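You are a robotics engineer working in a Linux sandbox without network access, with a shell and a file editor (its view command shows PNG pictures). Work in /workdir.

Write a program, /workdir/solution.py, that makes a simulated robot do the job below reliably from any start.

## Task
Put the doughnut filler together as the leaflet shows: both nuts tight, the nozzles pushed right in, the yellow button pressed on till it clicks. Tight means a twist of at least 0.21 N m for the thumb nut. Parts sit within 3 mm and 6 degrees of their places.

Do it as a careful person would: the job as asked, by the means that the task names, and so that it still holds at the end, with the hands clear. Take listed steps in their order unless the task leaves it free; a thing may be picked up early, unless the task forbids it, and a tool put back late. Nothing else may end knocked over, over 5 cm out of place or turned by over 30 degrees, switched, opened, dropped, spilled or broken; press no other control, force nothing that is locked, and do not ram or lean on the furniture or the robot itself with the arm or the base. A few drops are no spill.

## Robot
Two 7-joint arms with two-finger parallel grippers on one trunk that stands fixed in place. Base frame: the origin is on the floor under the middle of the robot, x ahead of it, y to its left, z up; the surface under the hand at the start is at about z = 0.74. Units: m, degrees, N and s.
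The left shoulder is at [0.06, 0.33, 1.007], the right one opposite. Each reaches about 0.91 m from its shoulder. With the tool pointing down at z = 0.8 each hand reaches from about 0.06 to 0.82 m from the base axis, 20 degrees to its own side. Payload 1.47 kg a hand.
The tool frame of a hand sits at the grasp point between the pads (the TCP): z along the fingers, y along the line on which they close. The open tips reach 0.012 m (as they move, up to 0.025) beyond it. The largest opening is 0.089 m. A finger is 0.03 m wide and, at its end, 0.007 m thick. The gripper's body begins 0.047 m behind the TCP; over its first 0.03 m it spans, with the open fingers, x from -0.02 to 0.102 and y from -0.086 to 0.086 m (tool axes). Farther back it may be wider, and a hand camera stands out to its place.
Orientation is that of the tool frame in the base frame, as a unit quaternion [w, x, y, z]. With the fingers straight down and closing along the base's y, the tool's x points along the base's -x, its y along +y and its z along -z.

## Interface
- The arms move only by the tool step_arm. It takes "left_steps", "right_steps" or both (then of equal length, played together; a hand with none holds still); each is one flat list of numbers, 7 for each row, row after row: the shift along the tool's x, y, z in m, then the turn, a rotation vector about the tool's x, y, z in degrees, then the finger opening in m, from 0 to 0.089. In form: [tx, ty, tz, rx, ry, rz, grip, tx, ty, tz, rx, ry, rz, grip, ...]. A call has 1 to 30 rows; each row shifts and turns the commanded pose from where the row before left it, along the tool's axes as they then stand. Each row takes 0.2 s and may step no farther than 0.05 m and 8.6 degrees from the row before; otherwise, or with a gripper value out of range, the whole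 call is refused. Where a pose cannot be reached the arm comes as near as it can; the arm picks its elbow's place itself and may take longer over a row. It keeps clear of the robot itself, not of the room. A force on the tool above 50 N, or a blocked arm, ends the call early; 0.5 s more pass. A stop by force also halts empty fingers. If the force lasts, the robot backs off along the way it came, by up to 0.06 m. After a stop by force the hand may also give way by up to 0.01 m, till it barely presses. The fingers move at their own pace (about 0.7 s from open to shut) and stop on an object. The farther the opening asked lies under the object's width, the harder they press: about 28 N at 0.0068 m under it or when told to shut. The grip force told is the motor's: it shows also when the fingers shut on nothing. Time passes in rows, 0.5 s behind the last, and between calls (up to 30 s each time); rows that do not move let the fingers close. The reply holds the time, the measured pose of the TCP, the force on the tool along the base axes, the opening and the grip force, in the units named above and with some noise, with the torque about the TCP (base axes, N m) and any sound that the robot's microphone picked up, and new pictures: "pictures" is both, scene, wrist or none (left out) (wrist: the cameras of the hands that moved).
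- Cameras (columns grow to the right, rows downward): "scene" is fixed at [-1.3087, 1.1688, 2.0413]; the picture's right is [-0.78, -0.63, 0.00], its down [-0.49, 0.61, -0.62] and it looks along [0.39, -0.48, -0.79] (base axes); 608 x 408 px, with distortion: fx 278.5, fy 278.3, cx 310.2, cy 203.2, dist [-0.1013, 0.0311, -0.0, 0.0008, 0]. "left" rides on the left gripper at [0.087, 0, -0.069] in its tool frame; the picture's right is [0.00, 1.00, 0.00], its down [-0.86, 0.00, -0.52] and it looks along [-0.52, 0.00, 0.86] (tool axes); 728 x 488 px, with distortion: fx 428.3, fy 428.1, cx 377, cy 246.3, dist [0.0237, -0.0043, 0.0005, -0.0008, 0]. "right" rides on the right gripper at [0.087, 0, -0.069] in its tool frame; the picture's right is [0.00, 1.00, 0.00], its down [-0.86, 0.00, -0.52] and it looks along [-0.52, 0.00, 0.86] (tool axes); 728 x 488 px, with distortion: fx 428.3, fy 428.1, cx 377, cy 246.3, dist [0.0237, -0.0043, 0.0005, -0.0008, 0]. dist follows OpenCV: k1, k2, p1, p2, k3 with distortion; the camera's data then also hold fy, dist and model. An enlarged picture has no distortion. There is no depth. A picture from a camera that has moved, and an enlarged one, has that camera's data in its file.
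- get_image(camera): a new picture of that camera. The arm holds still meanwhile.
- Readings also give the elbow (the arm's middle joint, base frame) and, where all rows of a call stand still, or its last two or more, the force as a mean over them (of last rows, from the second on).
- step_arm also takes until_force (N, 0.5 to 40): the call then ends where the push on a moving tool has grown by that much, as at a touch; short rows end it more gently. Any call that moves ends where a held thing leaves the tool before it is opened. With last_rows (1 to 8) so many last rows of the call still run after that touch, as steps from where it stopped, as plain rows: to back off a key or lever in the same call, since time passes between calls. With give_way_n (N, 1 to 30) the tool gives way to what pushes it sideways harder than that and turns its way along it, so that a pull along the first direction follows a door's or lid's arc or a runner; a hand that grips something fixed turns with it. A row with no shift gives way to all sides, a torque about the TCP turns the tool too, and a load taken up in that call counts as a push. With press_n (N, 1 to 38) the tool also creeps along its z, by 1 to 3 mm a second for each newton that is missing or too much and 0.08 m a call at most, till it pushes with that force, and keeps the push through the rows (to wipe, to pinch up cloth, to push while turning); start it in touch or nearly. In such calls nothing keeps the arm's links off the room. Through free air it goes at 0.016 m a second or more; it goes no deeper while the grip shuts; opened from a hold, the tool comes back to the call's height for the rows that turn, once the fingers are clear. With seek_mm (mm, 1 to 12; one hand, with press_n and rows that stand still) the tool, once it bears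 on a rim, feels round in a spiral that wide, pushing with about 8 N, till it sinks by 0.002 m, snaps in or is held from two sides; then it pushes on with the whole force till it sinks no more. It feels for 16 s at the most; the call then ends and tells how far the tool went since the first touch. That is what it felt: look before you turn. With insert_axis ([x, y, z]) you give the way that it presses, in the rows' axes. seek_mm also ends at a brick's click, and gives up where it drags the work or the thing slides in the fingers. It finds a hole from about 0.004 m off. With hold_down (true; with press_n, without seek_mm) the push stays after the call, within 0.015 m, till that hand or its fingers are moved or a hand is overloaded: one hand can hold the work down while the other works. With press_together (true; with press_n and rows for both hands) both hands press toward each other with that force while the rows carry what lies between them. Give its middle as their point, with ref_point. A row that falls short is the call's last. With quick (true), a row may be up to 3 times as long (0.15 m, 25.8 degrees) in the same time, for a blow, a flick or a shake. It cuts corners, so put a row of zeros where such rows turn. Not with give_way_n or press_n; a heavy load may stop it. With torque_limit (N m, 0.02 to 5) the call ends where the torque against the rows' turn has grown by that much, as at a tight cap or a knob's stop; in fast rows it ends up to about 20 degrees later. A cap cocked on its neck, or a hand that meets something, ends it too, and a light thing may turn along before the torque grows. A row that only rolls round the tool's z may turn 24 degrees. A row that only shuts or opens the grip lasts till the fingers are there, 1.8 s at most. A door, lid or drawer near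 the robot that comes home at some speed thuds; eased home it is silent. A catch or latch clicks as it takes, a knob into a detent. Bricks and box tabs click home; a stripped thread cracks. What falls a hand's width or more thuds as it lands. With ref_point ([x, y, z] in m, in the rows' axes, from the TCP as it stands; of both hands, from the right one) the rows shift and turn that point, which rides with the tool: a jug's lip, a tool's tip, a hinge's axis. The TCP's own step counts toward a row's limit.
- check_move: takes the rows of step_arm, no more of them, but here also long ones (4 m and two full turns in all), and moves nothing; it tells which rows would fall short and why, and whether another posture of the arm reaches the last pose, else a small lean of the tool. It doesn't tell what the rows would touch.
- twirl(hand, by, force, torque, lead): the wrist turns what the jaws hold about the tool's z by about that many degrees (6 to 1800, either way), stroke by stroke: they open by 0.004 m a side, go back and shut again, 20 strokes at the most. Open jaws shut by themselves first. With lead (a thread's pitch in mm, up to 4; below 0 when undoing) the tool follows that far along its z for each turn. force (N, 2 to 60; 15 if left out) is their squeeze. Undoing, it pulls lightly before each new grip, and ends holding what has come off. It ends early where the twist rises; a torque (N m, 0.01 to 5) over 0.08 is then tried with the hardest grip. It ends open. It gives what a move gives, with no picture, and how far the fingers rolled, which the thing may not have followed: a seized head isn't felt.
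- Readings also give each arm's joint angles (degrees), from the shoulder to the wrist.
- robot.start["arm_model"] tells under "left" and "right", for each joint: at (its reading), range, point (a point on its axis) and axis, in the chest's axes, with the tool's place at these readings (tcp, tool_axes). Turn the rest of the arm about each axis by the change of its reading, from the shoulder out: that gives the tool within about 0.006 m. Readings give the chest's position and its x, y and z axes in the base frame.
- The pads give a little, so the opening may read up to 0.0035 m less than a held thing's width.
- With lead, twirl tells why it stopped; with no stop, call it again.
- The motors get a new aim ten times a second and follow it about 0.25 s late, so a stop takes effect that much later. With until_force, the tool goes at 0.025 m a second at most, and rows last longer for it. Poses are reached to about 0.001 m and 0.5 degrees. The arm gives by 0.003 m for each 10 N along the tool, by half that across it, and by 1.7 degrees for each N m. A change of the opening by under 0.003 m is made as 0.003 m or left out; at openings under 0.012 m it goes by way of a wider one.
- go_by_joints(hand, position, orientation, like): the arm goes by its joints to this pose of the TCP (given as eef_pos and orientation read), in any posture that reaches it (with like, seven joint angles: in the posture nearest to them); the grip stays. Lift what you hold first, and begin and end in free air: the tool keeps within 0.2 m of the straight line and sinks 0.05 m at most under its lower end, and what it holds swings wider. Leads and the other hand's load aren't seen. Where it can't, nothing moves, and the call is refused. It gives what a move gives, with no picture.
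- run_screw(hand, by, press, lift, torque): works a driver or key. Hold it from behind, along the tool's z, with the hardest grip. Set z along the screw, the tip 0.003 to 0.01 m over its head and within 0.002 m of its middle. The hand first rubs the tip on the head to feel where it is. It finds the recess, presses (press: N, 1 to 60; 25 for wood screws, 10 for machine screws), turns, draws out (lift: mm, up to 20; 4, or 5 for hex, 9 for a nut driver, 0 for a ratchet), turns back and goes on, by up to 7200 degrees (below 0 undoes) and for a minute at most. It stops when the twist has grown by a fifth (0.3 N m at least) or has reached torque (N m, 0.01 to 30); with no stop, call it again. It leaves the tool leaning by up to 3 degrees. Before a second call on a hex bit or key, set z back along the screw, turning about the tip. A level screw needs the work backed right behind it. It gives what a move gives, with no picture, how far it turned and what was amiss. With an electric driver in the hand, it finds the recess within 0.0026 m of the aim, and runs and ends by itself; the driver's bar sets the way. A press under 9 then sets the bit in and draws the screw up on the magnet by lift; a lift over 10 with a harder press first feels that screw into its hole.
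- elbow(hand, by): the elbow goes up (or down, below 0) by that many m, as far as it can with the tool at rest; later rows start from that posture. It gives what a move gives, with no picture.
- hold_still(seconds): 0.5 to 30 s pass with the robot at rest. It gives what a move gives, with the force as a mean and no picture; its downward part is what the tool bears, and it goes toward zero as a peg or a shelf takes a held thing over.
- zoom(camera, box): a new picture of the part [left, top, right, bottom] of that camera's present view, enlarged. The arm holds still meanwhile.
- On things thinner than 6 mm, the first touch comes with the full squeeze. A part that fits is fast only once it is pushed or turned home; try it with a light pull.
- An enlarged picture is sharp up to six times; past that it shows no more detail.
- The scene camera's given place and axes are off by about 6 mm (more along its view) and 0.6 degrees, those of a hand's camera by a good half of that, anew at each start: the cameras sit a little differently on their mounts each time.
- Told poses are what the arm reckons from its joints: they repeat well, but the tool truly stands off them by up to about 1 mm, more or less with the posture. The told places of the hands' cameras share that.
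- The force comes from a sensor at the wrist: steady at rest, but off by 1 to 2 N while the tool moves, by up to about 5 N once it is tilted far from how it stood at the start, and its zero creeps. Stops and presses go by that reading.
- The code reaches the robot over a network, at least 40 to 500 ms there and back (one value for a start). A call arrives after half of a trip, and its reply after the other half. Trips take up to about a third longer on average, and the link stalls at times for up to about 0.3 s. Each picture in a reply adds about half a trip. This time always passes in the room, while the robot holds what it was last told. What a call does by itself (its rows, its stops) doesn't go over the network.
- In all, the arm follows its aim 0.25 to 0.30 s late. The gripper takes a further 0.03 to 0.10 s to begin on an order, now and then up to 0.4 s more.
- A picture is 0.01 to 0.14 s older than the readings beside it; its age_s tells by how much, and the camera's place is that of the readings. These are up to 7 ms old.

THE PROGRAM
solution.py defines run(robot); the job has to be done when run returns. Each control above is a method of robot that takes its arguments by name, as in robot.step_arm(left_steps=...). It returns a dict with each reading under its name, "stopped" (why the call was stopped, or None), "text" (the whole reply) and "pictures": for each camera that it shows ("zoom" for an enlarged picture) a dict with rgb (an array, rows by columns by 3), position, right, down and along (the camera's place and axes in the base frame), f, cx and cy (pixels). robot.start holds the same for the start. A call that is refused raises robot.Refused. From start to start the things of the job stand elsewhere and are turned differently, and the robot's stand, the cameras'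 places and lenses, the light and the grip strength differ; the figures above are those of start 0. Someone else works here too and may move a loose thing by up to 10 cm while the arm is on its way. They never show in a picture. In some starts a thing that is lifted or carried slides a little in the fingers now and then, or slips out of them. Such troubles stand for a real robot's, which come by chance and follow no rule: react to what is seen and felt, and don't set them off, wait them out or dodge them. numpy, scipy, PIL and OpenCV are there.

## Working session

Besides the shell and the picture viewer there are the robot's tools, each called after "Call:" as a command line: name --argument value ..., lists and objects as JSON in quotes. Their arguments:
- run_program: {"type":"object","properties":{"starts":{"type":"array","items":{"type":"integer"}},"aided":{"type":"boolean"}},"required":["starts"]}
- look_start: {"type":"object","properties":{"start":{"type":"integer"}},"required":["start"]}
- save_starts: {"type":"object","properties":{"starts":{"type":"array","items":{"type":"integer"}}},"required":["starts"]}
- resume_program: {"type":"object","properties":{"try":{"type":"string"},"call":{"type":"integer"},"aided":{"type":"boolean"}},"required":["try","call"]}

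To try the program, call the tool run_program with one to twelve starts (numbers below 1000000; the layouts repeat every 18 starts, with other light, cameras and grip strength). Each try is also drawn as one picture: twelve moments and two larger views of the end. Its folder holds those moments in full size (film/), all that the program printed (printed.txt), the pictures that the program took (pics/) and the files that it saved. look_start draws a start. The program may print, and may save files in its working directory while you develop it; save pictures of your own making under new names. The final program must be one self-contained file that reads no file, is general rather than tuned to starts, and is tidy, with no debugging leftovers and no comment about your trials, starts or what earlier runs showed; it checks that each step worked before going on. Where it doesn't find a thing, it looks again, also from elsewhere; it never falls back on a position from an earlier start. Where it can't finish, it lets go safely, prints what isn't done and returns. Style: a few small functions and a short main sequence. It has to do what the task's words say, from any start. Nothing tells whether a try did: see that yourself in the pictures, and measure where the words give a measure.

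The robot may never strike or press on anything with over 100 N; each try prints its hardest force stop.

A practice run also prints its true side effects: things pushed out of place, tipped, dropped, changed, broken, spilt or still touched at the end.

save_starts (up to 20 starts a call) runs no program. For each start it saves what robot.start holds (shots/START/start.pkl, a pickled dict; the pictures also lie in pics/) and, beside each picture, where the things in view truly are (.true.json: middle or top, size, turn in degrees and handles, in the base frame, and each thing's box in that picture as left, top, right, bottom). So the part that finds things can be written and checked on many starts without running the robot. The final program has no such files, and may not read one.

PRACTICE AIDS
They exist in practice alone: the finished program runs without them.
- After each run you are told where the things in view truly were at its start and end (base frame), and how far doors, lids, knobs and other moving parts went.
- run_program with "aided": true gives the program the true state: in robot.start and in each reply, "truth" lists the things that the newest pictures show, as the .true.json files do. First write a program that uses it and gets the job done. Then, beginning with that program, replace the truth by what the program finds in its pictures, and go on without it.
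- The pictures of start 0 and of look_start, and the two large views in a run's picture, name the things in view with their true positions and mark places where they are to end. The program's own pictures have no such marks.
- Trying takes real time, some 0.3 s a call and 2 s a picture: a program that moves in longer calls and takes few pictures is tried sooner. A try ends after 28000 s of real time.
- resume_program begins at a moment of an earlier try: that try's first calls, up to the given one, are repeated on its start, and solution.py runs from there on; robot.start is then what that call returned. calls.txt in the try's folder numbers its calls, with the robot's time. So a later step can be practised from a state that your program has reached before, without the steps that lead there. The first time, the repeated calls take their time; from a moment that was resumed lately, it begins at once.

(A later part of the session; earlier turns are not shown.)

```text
truly, at the end (base frame, m): doughnut filler base middle [0.606, 0.436, 0.804], turned 15.0 degrees; drip pan middle [0.616, 0.398, 0.778], turned 15.0 degrees; pump block middle [0.596, 0.475, 0.821], turned 15.0 degrees; green sleeve middle [0.635, 0.485, 0.842], turned -167.0 degrees; head plate middle [0.595, 0.474, 0.857], turned 15.0 degrees; custard hopper middle [0.562, 0.465, 0.924], turned -3.0 degrees; hopper lid middle [0.563, 0.464, 1.007], turned -40.0 degrees; plunger middle [0.635, 0.485, 0.874], turned -155.0 degrees; filling nozzle middle [0.72, 0.534, 0.749], turned 65.0 degrees; filling nozzle middle [0.578, 0.415, 0.813], turned -165.0 degrees; thumb nut middle [0.52, 0.455, 0.875], turned 104.0 degrees; thumb nut middle [0.671, 0.494, 0.875], turned 88.0 degrees; plunger button middle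 [0.635, 0.485, 0.925], turned -43.0 degrees
truly, parts that move: cream mailer left front ear turns from 90 (shut) to 0 (open) degrees: -0 at the start, -0 to -0 on the way, -0 at the end; cream mailer front wall turns from 90 (shut) to 0 (open) degrees: 0 at the start, 0 to 0 on the way, 0 at the end
 1022s]   host q 0.70 moved [ 0.01 -0.02  0.    0.06]
[420 1022s]   hold view 108 q 0.26 0.49 slid 1.6 [-0.37  0.02  1.52 -0.01 -0.01  0.26]
[422 1027s]   lowered True short 14.6 off [-0.03 -0.16 -0.    0.12  0.    0.06] [ 0.  -0.6 -1.1] [0.03, 0.05, -0.03] 
[423 1037s]   sought True short -1.7 off [ 0.56  5.41  0.02 -2.77  0.22  2.06] [-0.3 -0.9 -1.1] [0.08, 0.02, -0.03] 
[426 1040s]   machine view [109] q 0.48 moved [-0.32 -0.04 -0.81  0.46]
[426 1040s]   placed view [109] q 0.70 misfit [1.31 2.36 0.5 ]
[433 1058s]   machine view [109, 110, 111, 112] q 0.46 moved [0.34 0.39 1.48 0.  ]
[433 1058s]   placed view [109, 110, 111, 112] q 0.50 misfit [1.38 0.55 0.74]
[433 1058s] == lid 21:52:31 cpu 124
[436 1068s] pick lid left lean 0 view 113 q 0.34 moved [-0.56 -0.95  0.   -0.   -0.   -0.  ]
[439 1074s]   gripped 27.599999999999998 21.9 force [-0.1 -0.4  0.5] off [ 0.07  0.24  0.07  0.18 -0.   -0.  ]
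[440 1075s]   held view 114 q 0.32 side [ 0.01  1.64 -0.   -0.02  0.   -0.  ] seen [ 0.87 -0.37 -1.1  -0.07 -0.76  0.03]
[441 1077s]   lifted 27.599999999999998 force [ 0.4 -0.5 -0.3]
[443 1079s]   TEST DROP lid at 2/24 [ 738.9   194.35  799.98 -100.93   -0.01   -0.11]
lid: the lid slipped out of the fingers (test)
[444 1080s]   SETBACK [ 738.9   194.35  799.98 -100.93   -0.01   -0.11]
[454 1103s]   truth lid [740. 194. 780.] -101.0 0 dist 1
[454 1103s]   SEEDED lid [115, 116, 117] q 0.53 [741.25 195.52 761.5    0.01  -0.    -0.  ] tilt 0 dc [1.25 1.52 0.  ] clear -0.5
[457 1110s] pick lid left lean 0 view 118 q 0.31 moved [ 0.2   1.16  0.    0.   -0.   -0.  ]
[460 1116s]   gripped 27.099999999999998 21.7 force [ 0.2 -0.4  0.5] off [ 0.02 -0.1  -0.33 -0.02  0.04  0.11]
[461 1117s]   held view 119 q 0.42 side [-0.01  1.02 -0.    0.55 -0.   -0.  ] seen [ 0.8  -0.25 -2.82 -0.   -0.08  0.15]
[462 1119s]   lifted 27.099999999999998 force [ 0.2 -0.4 -0.2]
[464 1126s]   carried [102. 102. 138. 213. 288. 313. 313. 313.] off 0.9 None [ -2.2   8.4 -14.3  92.1   2.3  79.6 -90.7]
[465 1127s]   machine view [120] q 0.48 moved [0.11 0.19 0.12 0.2 ]
[465 1127s]   host q 0.58 moved [-0.18  0.03 -0.   -0.  ]
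[465 1127s]   hold view 120 q 0.25 0.41 slid 0.5 [ 0.14 -0.18 -0.05 -0.   -0.19  0.26]
[467 1130s]   lowered False short -1.5 off [-0.35  0.3  -0.    0.04  0.07  0.12] [-0.2 -0.3  0. ] [0.08, 0.03, -0.05] 
[470 1134s]   machine view [121] q 0.46 moved [-0.12  0.35 -0.67 -0.14]
[470 1134s]   placed view [121] q 0.63 misfit [0.5  1.04 0.65]
[470 1134s] == end 21:53:47 cpu 127

start 23: the program ran to its end; ended at 1223 s after 485 calls; force stops 0; side effects: none; picture: runs/018_start23/film.png
truly, at the start (base frame, m): doughnut filler base middle [0.695, 0.076, 0.804], turned -104.0 degrees; drip pan middle [0.553, -0.184, 0.772], turned -91.0 degrees; pump block middle [0.748, 0.362, 0.783], turned -93.0 degrees; red valve middle [0.554, -0.314, 0.775], turned -91.0 degrees; green sleeve middle [0.629, -0.315, 0.778], turned -91.0 degrees; gasket middle [0.561, 0.372, 0.771], turned -93.0 degrees; head plate middle [0.653, 0.367, 0.782], turned -93.0 degrees; custard hopper middle [0.784, -0.307, 0.817], turned -91.0 degrees; hopper lid middle [0.786, -0.167, 0.78], turned -91.0 degrees; plunger middle [0.69, -0.266, 0.792], turned -91.0 degrees; filling nozzle middle [0.832, 0.428, 0.779], turned -3.0 degrees; filling nozzle middle [0.825, 0.3, 0.779], turned -3.0 degrees; thumb nut middle [0.631, -0.145, 0.77], turned -91.0 degrees; thumb nut middle [0.63, -0.22, 0.77], turned -91.0 degrees; plunger button middle [0.689, -0.186, 0.776], turned -91.0 degrees; drying board middle [0.68, -0.236, 0.751], turned -91.0 degrees
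truly, at the end (base frame, m): doughnut filler base middle [0.623, 0.088, 0.804], turned -104.0 degrees; drip pan middle [0.584, 0.097, 0.778], turned -103.0 degrees; pump block middle [0.663, 0.078, 0.821], turned -104.0 degrees; red valve middle [0.671, 0.111, 0.839], turned -59.0 degrees; green sleeve middle [0.654, 0.039, 0.842], turned -28.0 degrees; gasket middle [0.663, 0.078, 0.843], turned -104.0 degrees; head plate middle [0.519, 0.184, 0.75], turned -95.0 degrees; custard hopper middle [0.784, -0.307, 0.817], turned -91.0 degrees; hopper lid middle [0.786, -0.167, 0.78], turned -91.0 degrees; plunger middle [0.937, -0.03, 0.748], turned 12.0 degrees; filling nozzle middle [0.603, 0.059, 0.812], turned -102.0 degrees; filling nozzle middle [0.618, 0.121, 0.812], turned -104.0 degrees; thumb nut middle [0.681, 0.154, 0.875], turned -59.0 degrees; thumb nut middle [0.626, -0.087, 0.755], turned -90.0 degrees; drying board middle [0.689, 0.365, 0.761], turned -93.0 degrees; drying board middle [0.68, -0.236, 0.751], turned -91.0 degrees
does not sit in its place
[417 1044s]   SETBACK [ 647.02   48.39  814.84  -13.65   88.22 -179.85]
[424 1063s]   truth nozzle 2 [603.  59. 812.] -102.0 34 dist 0
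[424 1063s]   SEEDED nozzle 2 [115, 116, 117] q 0.57 [646.86  48.61 815.84 -24.46  87.47 169.39] tilt 34 dc [-0.28  0.49  1.86] clear -17.8
[427 1091s] pick nozzle 2 left lean 2 view 118 q 0.55 moved [ 0.04 -0.02 -0.95 -0.01  0.   -0.29]
[430 1095s]   gripped 16.400000000000002 17.3 force [-0.4 -0.5 -0.2] off [ 0.11  0.16  0.76 -0.24 -0.25  0.05]
[431 1098s]   pushed 13  [1.44 0.42 1.79] [-12.5   4.5   5.7]
[433 1101s]   go: off by 4.6
[435 1103s]   machine view [119] q 0.35 moved [-0.4   0.05  0.15 -0.15]
[435 1103s]   placed view [119] q 0.57 misfit [3.32 1.84 3.81]
[442 1119s]   machine view [119, 120, 121, 122] q 0.52 moved [ 0.28 -0.19 -0.27  0.18]
[442 1119s]   placed view [119, 120, 121, 122] q 0.58 misfit [2.55 1.79 2.38]
nozzle 2: the nozzle 2 does not sit in its place
[442 1119s]   SETBACK [646.94  48.61 815.02 -13.49  87.62 180.  ]
[442 1119s] GAVE UP the nozzle 2 could not be dealt with
[442 1119s] == plunger 21:50:55 cpu 355
[446 1129s] pick plunger right lean 15 view 123 q 0.58 moved [-0.16  0.42 -0.   -0.    0.   -0.  ]
[449 1134s]   gripped 15.100000000000001 21.9 force [-0.1 -0.4  0.1] off [-0.44 -0.28  0.13 -0.24  0.06 -0.11]
[450 1135s]   held view 124 q 0.37 side [ 0.   -0.58 -0.   -2.3  -0.   -0.  ] seen [-1.4  -0.04  1.04 -0.01  0.28 -0.05]
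[451 1137s]   lifted 15.100000000000001 force [-0.2 -0.2 -0.4]
[453 1141s]   TEST DROP plunger at 12/19 [667.54 -79.29 808.79 -70.21  -0.2   -0.14]
plunger: the plunger slipped out of the fingers (test)
[454 1142s]   SETBACK [667.54 -79.29 808.79 -70.21  -0.2   -0.14]
[464 1161s]   truth plunger [937. -30. 748.] 12.0 90 dist 274
[471 1178s]   truth plunger [937. -30. 748.] 12.0 90 dist 37
[471 1178s]   SEEDED plunger [128, 129, 130] q 0.44 [925.65  16.99 745.79 -92.85  89.18 -13.6 ] tilt 90 dc [-2.35 -0.41 -1.53] clear -1.8
plunger: no hand can bring the plunger to its place
[471 1178s]   SETBACK [925.65  16.99 745.79 -92.85  89.18 -13.6 ]
[478 1199s]   truth plunger [937. -30. 748.] 12.0 90 dist 2
[478 1199s]   SEEDED plunger [131, 132, 133] q 0.49 [926.18  16.96 745.   -79.06  88.55   0.52] tilt 90 dc [-2.09 -0.48 -1.78] clear -2.6
plunger: no hand can bring the plunger to its place
[478 1199s]   SETBACK [926.18  16.96 745.   -79.06  88.55   0.52]
[478 1199s] GAVE UP the plunger could not be dealt with
[478 1199s] == end 21:52:21 cpu 363

start 24: the program ran to its end; ended at 1130 s after 426 calls; force stops 0; side effects: none; picture: runs/018_start24/film.png
truly, at the start (base frame, m): doughnut filler base middle [0.39, -0.078, 0.804], turned -175.0 degrees; drip pan middle [0.321, -0.331, 0.772], turned -96.0 degrees; pump block middle [0.538, 0.215, 0.783], turned -79.0 degrees; green sleeve middle [0.385, -0.469, 0.778], turned -96.0 degrees; gasket middle [0.353, 0.178, 0.771], turned -79.0 degrees; head plate middle [0.444, 0.196, 0.782], turned -79.0 degrees; custard hopper middle [0.54, -0.475, 0.817], turned -96.0 degrees; hopper lid middle [0.555, -0.336, 0.78], turned -96.0 degrees; plunger middle [0.45, -0.425, 0.792], turned -96.0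 degrees; filling nozzle middle [0.602, 0.299, 0.779], turned 11.0 degrees; filling nozzle middle [0.628, 0.174, 0.779], turned 11.0 degrees; thumb nut middle [0.402, -0.3, 0.77], turned -96.0 degrees; thumb nut middle [0.395, -0.374, 0.77], turned -96.0 degrees; plunger button middle [0.456, -0.345, 0.776], turned -96.0 degrees; drying board middle [0.443, -0.394, 0.751], turned -96.0 degrees; drying board middle [0.479, 0.203, 0.761], turned -79.0 degrees
truly, at the end (base frame, m): doughnut filler base middle [0.39, -0.077, 0.804], turned -175.0 degrees; drip pan middle [0.387, -0.038, 0.778], turned 5.0 degrees; pump block middle [0.393, -0.118, 0.821], turned -175.0 degrees; red valve middle [0.427, -0.115, 0.839], turned 110.0 degrees; green sleeve middle [0.353, -0.122, 0.842], turned -54.0 degrees; gasket middle [0.393, -0.118, 0.843], turned -175.0 degrees; head plate middle [0.393, -0.118, 0.857], turned -175.0 degrees; hopper lid middle [0.555, -0.336, 0.78], turned -96.0 degrees; plunger middle [0.392, -0.249, 0.747], turned 93.0 degrees; filling nozzle middle [0.357, -0.067, 0.812], turned -174.0 degrees; filling nozzle middle [0.42, -0.062, 0.812], turned -174.0 degrees; thumb nut middle [0.471, -0.11, 0.875], turned 140.0 degrees; thumb nut middle [0.316, -0.124, 0.875], turned -160.0 degrees; plunger button middle [0.456, -0.345, 0.776], turned -96.0 degrees; checked napkin middle [0.392, 0.483, 0.758], its own corners [[0.469, 0.546, 0.741], [0.398, 0.49, 0.741], [0.441, 0.377, 0.741], [0.282, 0.531, 0.741]], 29% lying open; drying board middle [0.479, 0.203, 0.761], turned -79.0 degrees
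8 0.85 3.36]
nozzle 2: the nozzle 2 does not sit in its place
[364 930s]   SETBACK [ 360.96 -112.01  815.09  -84.68   86.65 -179.74]
[372 955s]   truth nozzle 2 [357. -67. 812.] -174.0 12 dist 0
[372 955s]   SEEDED nozzle 2 [98, 99, 100] q 0.52 [ 360.53 -112.89  814.33  -82.62   87.38 -177.44] tilt 12 dc [-0.29 -0.59  0.26] clear -17.0
[376 989s] pick nozzle 2 left lean 2 view 101 q 0.58 moved [-0.03 -0.94  0.73 -0.01 -0.   -0.27]
[379 995s]   gripped 16.8 17.5 force [0.  0.1 0.5] off [-0.1  -0.19  0.15 -0.1   0.1  -0.02]
[380 998s]   pushed 13  [2.96 0.47 1.97] [-3.8 12.5  6. ]
[382 1001s]   go: off by 5.0
[384 1003s]   machine view [102] q 0.43 moved [ 0.06 -0.21  0.36 -0.05]
[384 1003s]   placed view [102] q 0.58 misfit [3.29 0.53 3.06]
[391 1020s]   machine view [102, 103, 104, 105] q 0.52 moved [-0.07  0.06 -0.11  0.07]
[391 1020s]   placed view [102, 103, 104, 105] q 0.52 misfit [2.93 0.8  3.42]
nozzle 2: the nozzle 2 does not sit in its place
[391 1020s]   SETBACK [ 361.35 -111.88  815.51  -84.56   86.59 -179.8 ]
[391 1020s] GAVE UP the nozzle 2 could not be dealt with
[391 1020s] == plunger 21:44:45 cpu 112
[395 1033s] pick plunger right lean 0 view 106 q 0.72 moved [ 0.05  0.27 -0.    0.    0.   -0.  ]
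[398 1038s]   gripped 15.100000000000001 17.3 force [-0.5  0.1  0.5] off [-0.39  0.36  0.28 -0.14  0.25  0.03]
[399 1039s]   held view 107 q 0.49 side [-0.    0.36  0.    0.18 -0.    0.  ] seen [-1.04  0.15  1.02 -0.   -0.1   0.33]
[400 1041s]   lifted 15.100000000000001 force [-0.7 -0.2 -0.3]
[402 1047s]   TEST DROP plunger at 19/20 [ 357.99 -136.39  904.3   -57.14    0.2     0.01]
plunger: the plunger slipped out of the fingers (test)
[403 1048s]   SETBACK [ 357.99 -136.39  904.3   -57.14    0.2     0.01]
[413 1069s]   truth plunger [ 392. -249.  747.] 93.0 90 dist 117
[413 1069s]   SEEDED plunger [108, 109, 110] q 0.50 [ 344.4  -251.39  739.64    2.08   87.81   -0.8 ] tilt 90 dc [ 0.55  0.03 -5.52] clear -8.0
plunger: no hand can bring the plunger to its place
[413 1069s]   SETBACK [ 344.4  -251.39  739.64    2.08   87.81   -0.8 ]
[420 1092s]   truth plunger [ 392. -249.  747.] 93.0 90 dist 1
[420 1092s]   SEEDED plunger [111, 112, 113] q 0.46 [ 342.8  -254.55  750.83   46.3    89.34   43.15] tilt 90 dc [-1.02 -2.9   4.23] clear -3.8
plunger: no hand can bring the plunger to its place
[420 1092s]   SETBACK [ 342.8  -254.55  750.83   46.3    89.34   43.15]
[420 1092s] GAVE UP the plunger could not be dealt with
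[420 1092s] == end 21:47:02 cpu 136

start 25: the program ran to its end; ended at 1488 s after 484 calls; force stops 0; side effects: none; picture: runs/018_start25/film.png
truly, at the start (base frame, m): doughnut filler base middle [0.688, 0.062, 0.804], turned -119.0 degrees; drip pan middle [0.559, -0.194, 0.772], turned -86.0 degrees; pump block middle [0.768, 0.364, 0.783], turned -89.0 degrees; red valve middle [0.571, -0.323, 0.775], turned -86.0 degrees; green sleeve middle [0.646, -0.318, 0.778], turned -86.0 degrees; gasket middle [0.58, 0.361, 0.771], turned -89.0 degrees; head plate middle [0.672, 0.362, 0.782], turned -89.0 degrees; custard hopper middle [0.8, -0.297, 0.817], turned -86.0 degrees; hopper lid middle [0.79, -0.158, 0.78], turned -86.0 degrees; plunger middle [0.702, -0.264, 0.792], turned -86.0 degrees; filling nozzle middle [0.847, 0.434, 0.779], turned 1.0 degrees; filling nozzle middle [0.849, 0.306, 0.779], turned 1.0 degrees; thumb nut middle [0.634, -0.148, 0.77], turned -86.0 degrees; thumb nut middle [0.639, -0.223, 0.77], turned -86.0 degrees; plunger button middle [0.694, -0.184, 0.776], turned -86.0 degrees; checked napkin middle [0.642, 0.633, 0.758], its own corners [[0.718, 0.696, 0.741], [0.647, 0.64, 0.741], [0.691, 0.527, 0.741], [0.531, 0.681, 0.741]], 29% lying open
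truly, at the end (base frame, m): doughnut filler base middle [0.627, 0.073, 0.804], turned -120.0 degrees; drip pan middle [0.593, 0.092, 0.778], turned 60.0 degrees; pump block middle [0.662, 0.052, 0.821], turned -120.0 degrees; red valve middle [0.679, 0.081, 0.839], turned -61.0 degrees; green sleeve middle [0.641, 0.017, 0.843], turned 28.0 degrees; gasket middle [0.661, 0.052, 0.843], turned -121.0 degrees; head plate middle [0.661, 0.052, 0.857], turned -121.0 degrees; custard hopper middle [1.145, 0.157, 0.78], turned -179.0 degrees; hopper lid middle [0.749, -0.209, 0.78], turned -95.0 degrees; plunger middle [0.64, 0.014, 0.875], turned -167.0 degrees; filling nozzle middle [0.599, 0.051, 0.812], turned -118.0 degrees; filling nozzle middle [0.831, 0.321, 0.771], turned -66.0 degrees; thumb nut middle [0.773, -0.05, 0.755], turned -170.0 degrees; thumb nut middle [0.622, -0.015, 0.868], turned 151.0 degrees; plunger button middle [0.638, 0.009, 0.925], turned -64.0 degrees
  0.   0.   0.  ]
[434 1338s]   gripped 6.8999999999999995 28.0 force [ 0.  -0.3  0. ] off [-0.72  0.28  0.36  0.14  0.06 -0.14]
[435 1339s]   held view 108 q 0.10 side [ 0.    0.57 -0.   -0.09 -0.    0.  ] seen [ 0.88 -0.02  0.9   0.02 -0.77  0.06]
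[436 1341s]   lifted 6.8999999999999995 force [ 0.1 -0.4 -2.7]
[436 1341s]   carry by joints
[439 1348s]   machine view [109] q 0.63 moved [ 0.63  0.52 -0.96 -0.33]
[439 1348s]   host q 0.79 moved [ 0.53 -0.01  0.   -0.08]
[439 1348s]   hold view 109 q 0.07 0.24 slid 20.6 [-0.34  0.28  0.24  0.04 -7.98 -0.16]
[441 1353s]   machine view [109, 110] q 0.61 moved [-0.39  0.02  0.44  0.03]
[441 1353s]   host q 0.72 moved [ 0.59 -0.02  0.   -0.18]
[441 1353s]   hold view 110 q 0.19 0.28 slid 3.9 [-0.39 -0.11 -2.61 -0.04  1.31  0.01]
[443 1358s]   lowered True short 16.2 off [ 0.27  0.69  0.12 -0.12  0.03  0.01] [-0.2 -0.5 -2.2] [0.01, -0.04, 0.03] 
[444 1375s]   sought False short 14.0 off [ 2.26  4.76  0.96 -3.14  1.17  2.83] [0.3 1.3 4.9] [0.51, -0.23, 0.04] 
[445 1377s]   lowered True short 14.0 off [ 1.8   4.56  0.76 -3.11  1.4   2.94] [-0.5 -0.1 -0.5] [0.19, -0.1, 0.06] 
[446 1392s]   sought True short -2.5 off [ 3.56 -1.36  1.52 -4.76  2.4   3.23] [ 0.2 -0.3 -0.7] [0.06, -0.01, 0.04] 
[449 1397s]   machine view [111] q 0.57 moved [0.41 0.28 1.02 0.03]
[449 1397s]   placed view [111] q 0.07 misfit [2.15 3.14 1.75]
[454 1409s]   machine view [111, 112, 113] q 0.56 moved [ 0.08 -0.04 -0.51  0.02]
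[454 1409s]   placed view [111, 112, 113] q 0.08 misfit [1.92 1.94 1.55]
hopper: the hopper does not sit in its place
[454 1409s]   SETBACK [678.67  81.97 852.09  -0.59   1.53  -0.28]
[462 1434s]   truth hopper [797.  65. 781.] 16.0 65 dist 118
[462 1434s]   SEEDED hopper [114, 115, 116] q 0.42 [786.48   0.45 750.49  80.02  65.63  -1.28] tilt 65 dc [-0.61  1.21 -0.4 ] clear -1.6
[465 1445s] pick hopper left lean 37 view 117 q 0.34 moved [-0.25 -2.52 -0.6   0.18 -0.   -0.39]
[468 1451s]   gripped 8.0 28.2 force [-0.2 -0.3  0.6] off [ 0.39  0.26  0.2  -0.03  0.05 -0.08]
[469 1452s]   held view 118 q 0.26 side [-0.    2.18  0.   -1.18 -0.   -0.  ] seen [ 0.04  0.03  0.22 -0.02 -0.19  0.03]
[470 1454s]   lifted 8.0 force [-0.2 -0.3 -1.5]
[472 1459s]   TEST DROP hopper at 9/16 [714.01  26.93 917.72  38.07  29.26 -16.23]
hopper: the hopper slipped out of the fingers (test)
[473 1461s]   SETBACK [714.01  26.93 917.72  38.07  29.26 -16.23]
[477 1468s] GAVE UP the hopper could not be dealt with
[477 1468s] == end 21:59:24 cpu 260

start 26: the program ran to its end; ended at 1719 s after 565 calls; force stops 0; side effects: none; picture: runs/018_start26/film.png
truly, at the start (base frame, m): doughnut filler base middle [0.644, 0.091, 0.804], turned -48.0 degrees; drip pan middle [0.564, -0.162, 0.772], turned -90.0 degrees; pump block middle [0.752, 0.368, 0.783], turned -90.0 degrees; red valve middle [0.567, -0.292, 0.775], turned -90.0 degrees; green sleeve middle [0.642, -0.292, 0.778], turned -90.0 degrees; gasket middle [0.564, 0.368, 0.771], turned -90.0 degrees; head plate middle [0.656, 0.368, 0.782], turned -90.0 degrees; custard hopper middle [0.787, -0.419, 0.781], turned -124.0 degrees; hopper lid middle [0.797, -0.142, 0.78], turned -90.0 degrees; plunger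 middle [0.702, -0.242, 0.792], turned -90.0 degrees; filling nozzle middle [0.832, 0.31, 0.779], turned 0.0 degrees; thumb nut middle [0.642, -0.122, 0.77], turned -90.0 degrees; thumb nut middle [0.642, -0.197, 0.77], turned -90.0 degrees; plunger button middle [0.7, -0.162, 0.776], turned -90.0 degrees; drying board middle [0.692, -0.212, 0.751], turned -90.0 degrees; drying board middle [0.692, 0.368, 0.761], turned -90.0 degrees
truly, at the end (base frame, m): doughnut filler base middle [0.603, 0.09, 0.804], turned -46.0 degrees; drip pan middle [0.574, 0.062, 0.778], turned -46.0 degrees; pump block middle [0.633, 0.117, 0.821], turned -46.0 degrees; red valve middle [0.61, 0.142, 0.839], turned -47.0 degrees; green sleeve middle [0.661, 0.088, 0.842], turned 142.0 degrees; gasket middle [0.685, 0.199, 0.756], turned -44.0 degrees; head plate middle [0.714, 0.176, 0.762], turned -23.0 degrees; custard hopper middle [0.692, -0.186, 0.835], turned -12.0 degrees; hopper lid middle [0.797, -0.142, 0.78], turned -90.0 degrees; plunger middle [0.661, 0.088, 0.874], turned -60.0 degrees; filling nozzle middle [0.615, 0.057, 0.813], turned 130.0 degrees; filling nozzle middle [0.572, 0.103, 0.812], turned -44.0 degrees; thumb nut middle [0.578, 0.174, 0.868], turned -59.0 degrees; thumb nut middle [0.686, 0.061, 0.868], turned -71.0 degrees; plunger button middle [0.661, 0.088, 0.925], turned -76.0 degrees; drying board middle [0.692, -0.212, 0.751], turned -90.0 degrees
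5 -0.14] [0.  0.5 1.1]
[505 1510s]   pressed 20  [ 1.31  1.82  0.88 -0.03  0.68 -1.06] [-1.1  0.3 19.5] []
[506 1513s]   pressed 30 heard: snap [ 1.38  4.24  1.47  0.07  0.9  -1.59] [-2.3  0.  30.8] ['heard']
[507 1515s]   go: off by 11.4
button: the left hand did not arrive (out of reach)
[508 1516s]   SETBACK [660.58  88.23 912.3  -76.9    0.06  -0.  ]
[509 1517s]   go: off by 5.5
[517 1535s]   truth button [661.  88. 925.] -76.0 0 dist 0
[517 1535s]   SEEDED button [132, 133, 134] q 0.38 [660.99  87.68 911.    -0.    -0.    -0.  ] tilt 0 dc [-0.01 -0.32 -0.  ] clear -5.9
[520 1545s]   touched stopped in row 13 (left hand): the force on the tool changed by as much as was asked; the commanded  [ 0.78  0.08 -0.44 -0.02  0.3  -0.2 ] [-0.1  0.5  0.8]
[523 1549s]   machine view [135] q 0.48 moved [-0.01 -0.39 -0.38 -0.01]
[523 1549s]   placed view [135] q 0.51 misfit [ 1.29 -3.73  0.93]
[529 1564s]   machine view [135, 136, 137, 138] q 0.51 moved [-0.17  0.07 -0.32  0.01]
[529 1564s]   placed view [135, 136, 137, 138] q 0.44 misfit [ 0.81 -0.97  0.82]
[529 1564s] == hopper 21:54:30 cpu 147
hopper: no hand can bring the hopper to its place
[529 1564s]   SETBACK [ 797.18 -281.86  744.    -89.88   -0.      0.  ]
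[537 1616s]   truth hopper [ 787. -419.  781.] -124.0 65 dist 138
[537 1616s]   SEEDED hopper [139, 140, 141] q 0.50 [ 770.67 -358.26  752.72  -87.71   65.24  -11.28] tilt 65 dc [ 0.53 -3.64  1.7 ] clear 0.4
[537 1616s] relay to [ 699.93 -162.06  763.     -0.      0.      0.  ]
[540 1629s] pick hopper right lean 10 view 142 q 0.33 moved [-0.36 -6.57 -2.1   0.44 -0.08 -0.98]
[543 1634s]   gripped 8.7 28.0 force [-0.3 -1.2  0.8] off [ 0.38 -0.11  0.27  0.22  0.13 -0.2 ]
[544 1636s]   held view 143 q 0.42 side [ 0.    2.35  0.   -1.36 -0.   -0.  ] seen [-4.21  0.06 -1.16 -0.09 -2.16 -0.03]
[545 1638s]   lifted 8.7 force [-0.2 -0.2 -0.8]
[547 1643s]   TEST DROP hopper at 16/18 [ 692.77 -181.01  804.23   -6.15    8.25    5.58]
hopper: the hopper slipped out of the fingers (test)
[548 1645s]   SETBACK [ 692.77 -181.01  804.23   -6.15    8.25    5.58]
[558 1667s]   truth hopper [ 692. -186.  835.] -12.0 0 dist 11
[558 1667s]   SEEDED hopper [144, 145, 146] q 0.55 [ 691.74 -186.62  762.     -0.02   -0.      0.  ] tilt 0 dc [-0.26 -0.62  0.  ] clear 0.0
hopper: no hand can bring the hopper to its place
[558 1667s]   SETBACK [ 691.74 -186.62  762.     -0.02   -0.      0.  ]
[558 1667s] GAVE UP the hopper could not be dealt with
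[558 1667s] == end 21:57:02 cpu 216

start 27: the program ran to its end; ended at 1007 s after 375 calls; force stops 0; side effects: none; picture: runs/018_start27/film.png
truly, at the start (base frame, m): doughnut filler base middle [0.536, 0.288, 0.804], turned -155.0 degrees; drip pan middle [0.45, 0.005, 0.772], turned -91.0 degrees; pump block middle [0.634, 0.569, 0.783], turned -91.0 degrees; red valve middle [0.451, -0.125, 0.775], turned -91.0 degrees; green sleeve middle [0.526, -0.126, 0.778], turned -91.0 degrees; gasket middle [0.446, 0.573, 0.771], turned -91.0 degrees; head plate middle [0.538, 0.571, 0.782], turned -91.0 degrees; custard hopper middle [0.681, -0.119, 0.817], turned -91.0 degrees; hopper lid middle [0.683, 0.021, 0.78], turned -91.0 degrees; plunger middle [0.587, -0.077, 0.792], turned -91.0 degrees; filling nozzle middle [0.715, 0.637, 0.779], turned -1.0 degrees; filling nozzle middle [0.713, 0.509, 0.779], turned -1.0 degrees; thumb nut middle [0.529, 0.044, 0.77], turned -91.0 degrees; thumb nut middle [0.528, -0.031, 0.77], turned -91.0 degrees; plunger button middle [0.586, 0.003, 0.776], turned -91.0 degrees; drying board middle [0.577, -0.047, 0.751], turned -91.0 degrees
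truly, at the end (base frame, m): doughnut filler base middle [0.536, 0.288, 0.804], turned -155.0 degrees; drip pan middle [0.52, 0.325, 0.778], turned -155.0 degrees; pump block middle [0.553, 0.252, 0.821], turned -155.0 degrees; red valve middle [0.584, 0.266, 0.839], turned -156.0 degrees; green sleeve middle [0.517, 0.235, 0.842], turned 29.0 degrees; gasket middle [0.553, 0.251, 0.843], turned -155.0 degrees; head plate middle [0.553, 0.251, 0.857], turned -155.0 degrees; custard hopper middle [0.681, -0.119, 0.817], turned -91.0 degrees; hopper lid middle [0.683, 0.021, 0.78], turned -91.0 degrees; filling nozzle middle [0.501, 0.287, 0.812], turned -154.0 degrees; filling nozzle middle [0.559, 0.314, 0.812], turned -154.0 degrees; thumb nut middle [0.624, 0.284, 0.868], turned -100.0 degrees; thumb nut middle [0.509, 0.162, 0.755], turned 114.0 degrees; plunger button middle [0.586, 0.003, 0.776], turned -91.0 degrees; drying board middle [0.574, 0.57, 0.761], turned -91.0 degrees; drying board middle [0.577, -0.047, 0.751], turned -91.0 degrees
] seen [ 0.08 -0.    0.01  0.02  0.63  0.  ]
[315 849s]   lifted 16.7 force [-0.3 -0.1 -1. ]
[317 855s]   carried [ 87.  87.  87.  87.  87.  87. 119. 125.] off 0.7 None [-36.2   1.   36.7 128.5   1.8  55.2 -65.7]
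[318 856s]   machine view [88] q 0.46 moved [ 0.33 -0.56 -1.5   0.09]
[318 856s]   host q nan moved [-0.  0.  0. -0.]
[318 856s]   hold view 88 q 0.34 0.47 slid 0.5 [-0.04  0.25  0.02  0.05 -0.39 -0.08]
[320 859s]   machine view [88, 89] q 0.36 moved [ 0.24  0.7   1.5  -0.43]
[320 859s]   host q nan moved [ 0.  0. -0. -0.]
[320 859s]   hold view 89 q 0.51 0.56 slid 0.6 [-0.29  0.1   0.38  0.14 -0.08 -0.03]
[322 864s]   lowered True short 0.4 off [-0.   -0.6   0.75 -0.14 -0.13  0.04] [-0.1  1.5 -1.6] [0.03, 0.04, 0.03] 
[323 867s]   pushed 13  [0.91 0.37 0.71] [-5.6 12.1  0.3]
[325 869s]   go: off by 6.6
[327 871s]   machine view [90] q 0.38 moved [-0.04 -0.57  0.39  0.25]
[327 871s]   placed view [90] q 0.40 misfit [ 1.2  -2.21  0.78]
[334 888s]   machine view [90, 91, 92, 93] q 0.48 moved [-0.48  0.54 -0.8   0.02]
[334 888s]   placed view [90, 91, 92, 93] q 0.62 misfit [1.05 0.05 1.58]
[334 888s] == plunger 21:46:46 cpu 198
[337 894s] pick plunger left lean 0 view 94 q 0.68 moved [ 0.12  0.34 -0.    0.   -0.    0.  ]
[340 899s]   gripped 15.2 19.6 force [0.  0.1 0. ] off [-0.21  0.04  0.08 -0.09 -0.03 -0.23]
[341 900s]   held view 95 q 0.38 side [-0.    0.48 -0.    0.09 -0.    0.  ] seen [-1.17  0.04  0.69 -0.   -0.28  0.21]
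[342 901s]   lifted 15.2 force [-0.1  0.1 -0.5]
[344 907s]   TEST DROP plunger at 19/20 [519.43 217.16 872.8   -9.75   0.12   0.12]
plunger: the plunger slipped out of the fingers (test)
[345 909s]   SETBACK [519.43 217.16 872.8   -9.75   0.12   0.12]
[355 928s]   truth plunger [603.  92. 747.] 99.0 90 dist 150
[362 944s]   truth plunger [603.  92. 747.] 99.0 90 dist 43
[362 944s]   SEEDED plunger [99, 100, 101] q 0.47 [650.64  94.37 749.46 170.36  88.36 -18.1 ] tilt 90 dc [-0.07 -4.73  3.78] clear -3.4
plunger: no hand can bring the plunger to its place
[362 944s]   SETBACK [650.64  94.37 749.46 170.36  88.36 -18.1 ]
[369 976s]   truth plunger [603.  92. 747.] 99.0 90 dist 5
[369 976s]   SEEDED plunger [102, 103, 104] q 0.45 [ 651.08   94.22  747.46 -179.85   87.04   -8.17] tilt 90 dc [ 0.4  -4.76  2.92] clear -3.3
plunger: no hand can bring the plunger to its place
[369 976s]   SETBACK [ 651.08   94.22  747.46 -179.85   87.04   -8.17]
[369 976s] GAVE UP the plunger could not be dealt with
[369 976s] == end 21:49:38 cpu 230

start 28: the program ran to its end; ended at 500 s after 151 calls; force stops 0; side effects: none; picture: runs/018_start28/film.png
truly, at the start (base frame, m): doughnut filler base middle [0.636, -0.009, 0.804], turned -79.0 degrees; drip pan middle [0.553, -0.294, 0.772], turned -77.0 degrees; pump block middle [0.724, 0.277, 0.783], turned -91.0 degrees; green sleeve middle [0.657, -0.404, 0.778], turned -77.0 degrees; gasket middle [0.536, 0.279, 0.771], turned -91.0 degrees; head plate middle [0.628, 0.278, 0.782], turned -91.0 degrees; custard hopper middle [0.747, -0.452, 0.813], turned 91.0 degrees; hopper lid middle [0.776, -0.224, 0.78], turned -77.0 degrees; plunger middle [0.705, -0.342, 0.792], turned -77.0 degrees; filling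 nozzle middle [0.805, 0.345, 0.779], turned -1.0 degrees; filling nozzle middle [0.803, 0.217, 0.779], turned -1.0 degrees; thumb nut middle [0.62, -0.238, 0.77], turned -77.0 degrees; thumb nut middle [0.637, -0.311, 0.77], turned -77.0 degrees; plunger button middle [0.686, -0.265, 0.776], turned -77.0 degrees; drying board middle [0.664, 0.278, 0.761], turned -91.0 degrees
truly, at the end (base frame, m): doughnut filler base middle [0.635, -0.01, 0.804], turned -80.0 degrees; drip pan middle [0.595, -0.017, 0.778], turned -80.0 degrees; pump block middle [0.68, 0.015, 0.861], turned -82.0 degrees; red valve middle [0.584, -0.42, 0.775], turned -77.0 degrees; green sleeve middle [0.657, -0.404, 0.778], turned -77.0 degrees; gasket middle [0.536, 0.279, 0.771], turned -91.0 degrees; head plate middle [0.628, 0.278, 0.782], turned -91.0 degrees; custard hopper middle [0.747, -0.452, 0.813], turned 91.0 degrees; hopper lid middle [0.776, -0.224, 0.78], turned -77.0 degrees; plunger middle [0.705, -0.342, 0.792], turned -77.0 degrees; filling nozzle middle [0.804, 0.217, 0.779], turned -1.0 degrees; thumb nut middle [0.62, -0.238, 0.77], turned -77.0 degrees; thumb nut middle [0.637, -0.311, 0.77], turned -77.0 degrees; plunger button middle [0.686, -0.265, 0.776], turned -77.0 degrees; drying board middle [0.664, 0.278, 0.761], turned -91.0 degrees; drying board middle [0.689, -0.315, 0.751], turned -77.0 degrees
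sought False short 68.2 off [-0.29  0.79 -0.05  1.05 -0.26 -0.16] [ 1.6  0.  -0.3] [0.0, 0.06, -0.04] 
[107 325s]   waggled False short 68.2 off [-0.35  0.58 -0.06  0.59 -0.32  0.13] [ 0.1 -0.1 -0.6] [-0.03, 0.06, -0.13] 
[108 326s]   lowered True short 68.2 off [-0.41  0.36 -0.07  0.43 -0.4   0.23] [ 0.7 -0.1 -3.4] [0.05, 0.06, -0.03] 
[109 344s]   sought False short 68.1 off [-0.99  1.88 -0.17  1.31 -0.34 -0.1 ] [-0.1  1.7  0.3] [-0.08, -0.01, 0.05] 
[110 348s]   waggled False short 68.0 off [-1.69  1.34 -0.28  0.41 -0.34 -0.02] [-0.3  0.1 -0.5] [-0.31, 0.01, -0.04] 
[111 350s]   lowered True short 68.0 off [-1.77  1.22 -0.3   0.41 -0.34 -0.02] [ 0.4  0.  -3.1] [0.02, 0.04, -0.02] 
[112 367s]   sought False short 67.8 off [-0.94  2.7  -0.16  1.05 -0.26 -0.16] [-0.8  0.   1.7] [-0.01, 0.1, 0.04] 
[113 371s]   waggled False short 67.8 off [-1.38  2.92 -0.24  0.43 -0.24  0.22] [-0.9  0.5 -0.1] [-0.25, 0.1, -0.09] 
[116 375s]   carried [176.] off 1.9 None [ 17.9  50.3  14.3  52.7  -1.8  75.  -73.5]
[117 376s]   machine view [32] q 0.62 moved [ 0.15  0.19  0.07 -0.13]
[117 376s]   hold view 32 q 0.14 0.40 slid 1.6 [ 1.16  0.11 -0.54  0.1   0.2  -0.02]
[119 379s]   lowered True short 68.6 off [-0.1   0.71 -0.02 -0.2   0.01 -0.14] [ 0.1 -0.6 -4.3] [0.07, 0.03, 0.0] 
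[120 397s]   sought False short 68.6 off [-0.81  1.79 -0.14  0.53  0.01 -0.2 ] [-0.6 -0.1  0.3] [-0.03, 0.01, -0.13] 
[121 401s]   waggled False short 68.4 off [-0.36  1.57 -0.06  0.05 -0.07 -0.07] [-0.6 -0.6  0.1] [0.02, 0.0, -0.14] 
[122 403s]   lowered True short 68.4 off [-0.33  1.38 -0.06  0.05 -0.07 -0.07] [ 0.8  0.  -3.3] [0.05, 0.0, 0.0] 
[123 420s]   sought False short 68.3 off [-1.19  2.23 -0.2   0.5   0.14 -0.54] [0.6 1.  0.3] [0.06, 0.06, 0.11] 
[124 425s]   waggled False short 68.3 off [-2.19  2.75 -0.36  0.21  0.01 -0.18] [-0.4 -0.3  0. ] [-0.02, 0.02, -0.15] 
[125 426s]   go: off by 2.7
block: the block does not go on
[126 428s]   SETBACK [678.3   -3.03 882.18 -79.49  -0.02   0.48]
[128 431s]   carried [179. 194. 207.] off 1.1 None [  3.8  51.1  27.5  56.4  15.7  69.9 -85.6]
[129 433s]   go: off by 12.4
[144 467s]   truth block [680.  15. 861.] -82.0 27 dist 10
[144 467s]   SEEDED block [33, 34, 35] q 0.83 [680.45  25.37 843.27 -81.75  27.45   0.3 ] tilt 27 dc [1.73 0.78 0.91] clear -1.5
block: no hand can bring the block to its place
[144 467s]   SETBACK [680.45  25.37 843.27 -81.75  27.45   0.3 ]
[144 467s] GAVE UP the block could not be dealt with
[144 467s] == end 21:31:38 cpu 46

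start 30: the program ran to its end; ended at 1510 s after 582 calls; force stops 0; side effects: none; picture: runs/018_start30/film.png
truly, at the start (base frame, m): doughnut filler base middle [0.547, 0.076, 0.804], turned -115.0 degrees; drip pan middle [0.473, -0.197, 0.772], turned -94.0 degrees; pump block middle [0.669, 0.369, 0.783], turned -89.0 degrees; red valve middle [0.467, -0.327, 0.775], turned -94.0 degrees; green sleeve middle [0.542, -0.332, 0.778], turned -94.0 degrees; gasket middle [0.481, 0.367, 0.771], turned -89.0 degrees; head plate middle [0.573, 0.368, 0.782], turned -89.0 degrees; custard hopper middle [0.697, -0.332, 0.817], turned -94.0 degrees; hopper lid middle [0.707, -0.192, 0.78], turned -94.0 degrees; plunger middle [0.605, -0.286, 0.792], turned -94.0 degrees; filling nozzle middle [0.749, 0.439, 0.779], turned 1.0 degrees; filling nozzle middle [0.75, 0.311, 0.779], turned 1.0 degrees; thumb nut middle [0.553, -0.162, 0.77], turned -94.0 degrees; thumb nut middle [0.548, -0.237, 0.77], turned -94.0 degrees; plunger button middle [0.608, -0.206, 0.776], turned -94.0 degrees; drying board middle [0.597, -0.255, 0.751], turned -94.0 degrees
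truly, at the end (base frame, m): doughnut filler base middle [0.547, 0.076, 0.804], turned -115.0 degrees; drip pan middle [0.511, 0.093, 0.778], turned -115.0 degrees; pump block middle [0.583, 0.059, 0.821], turned -115.0 degrees; green sleeve middle [0.566, 0.023, 0.842], turned 50.0 degrees; gasket middle [0.583, 0.059, 0.843], turned -115.0 degrees; head plate middle [0.583, 0.06, 0.857], turned -115.0 degrees; custard hopper middle [0.597, 0.09, 0.924], turned -40.0 degrees; hopper lid middle [0.597, 0.09, 1.007], turned -69.0 degrees; plunger middle [0.566, 0.023, 0.874], turned 95.0 degrees; filling nozzle middle [0.595, 0.186, 0.749], turned -111.0 degrees; filling nozzle middle [0.547, 0.111, 0.812], turned -114.0 degrees; thumb nut middle [0.616, 0.13, 0.868], turned -4.0 degrees; thumb nut middle [0.499, -0.044, 0.754], turned -48.0 degrees; plunger button middle [0.566, 0.023, 0.925], turned 47.0 degrees
achine view [128] q 0.60 moved [-0.2  -0.21 -1.71 -0.  ]
[527 1397s]   host q 0.67 moved [-0.39  0.01  0.   -0.21]
[527 1397s]   hold view 128 q 0.30 0.56 slid 1.0 [-0.08  0.15  0.18  0.01 -0.19 -0.22]
[529 1402s]   machine view [128, 129] q 0.57 moved [ 0.06 -0.16  0.    0.02]
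[529 1402s]   host q 0.59 moved [-0.05 -0.03  0.   -0.04]
[529 1402s]   hold view 129 q 0.18 0.53 slid 2.4 [-0.61 -0.25 -0.17 -0.   -0.67  0.05]
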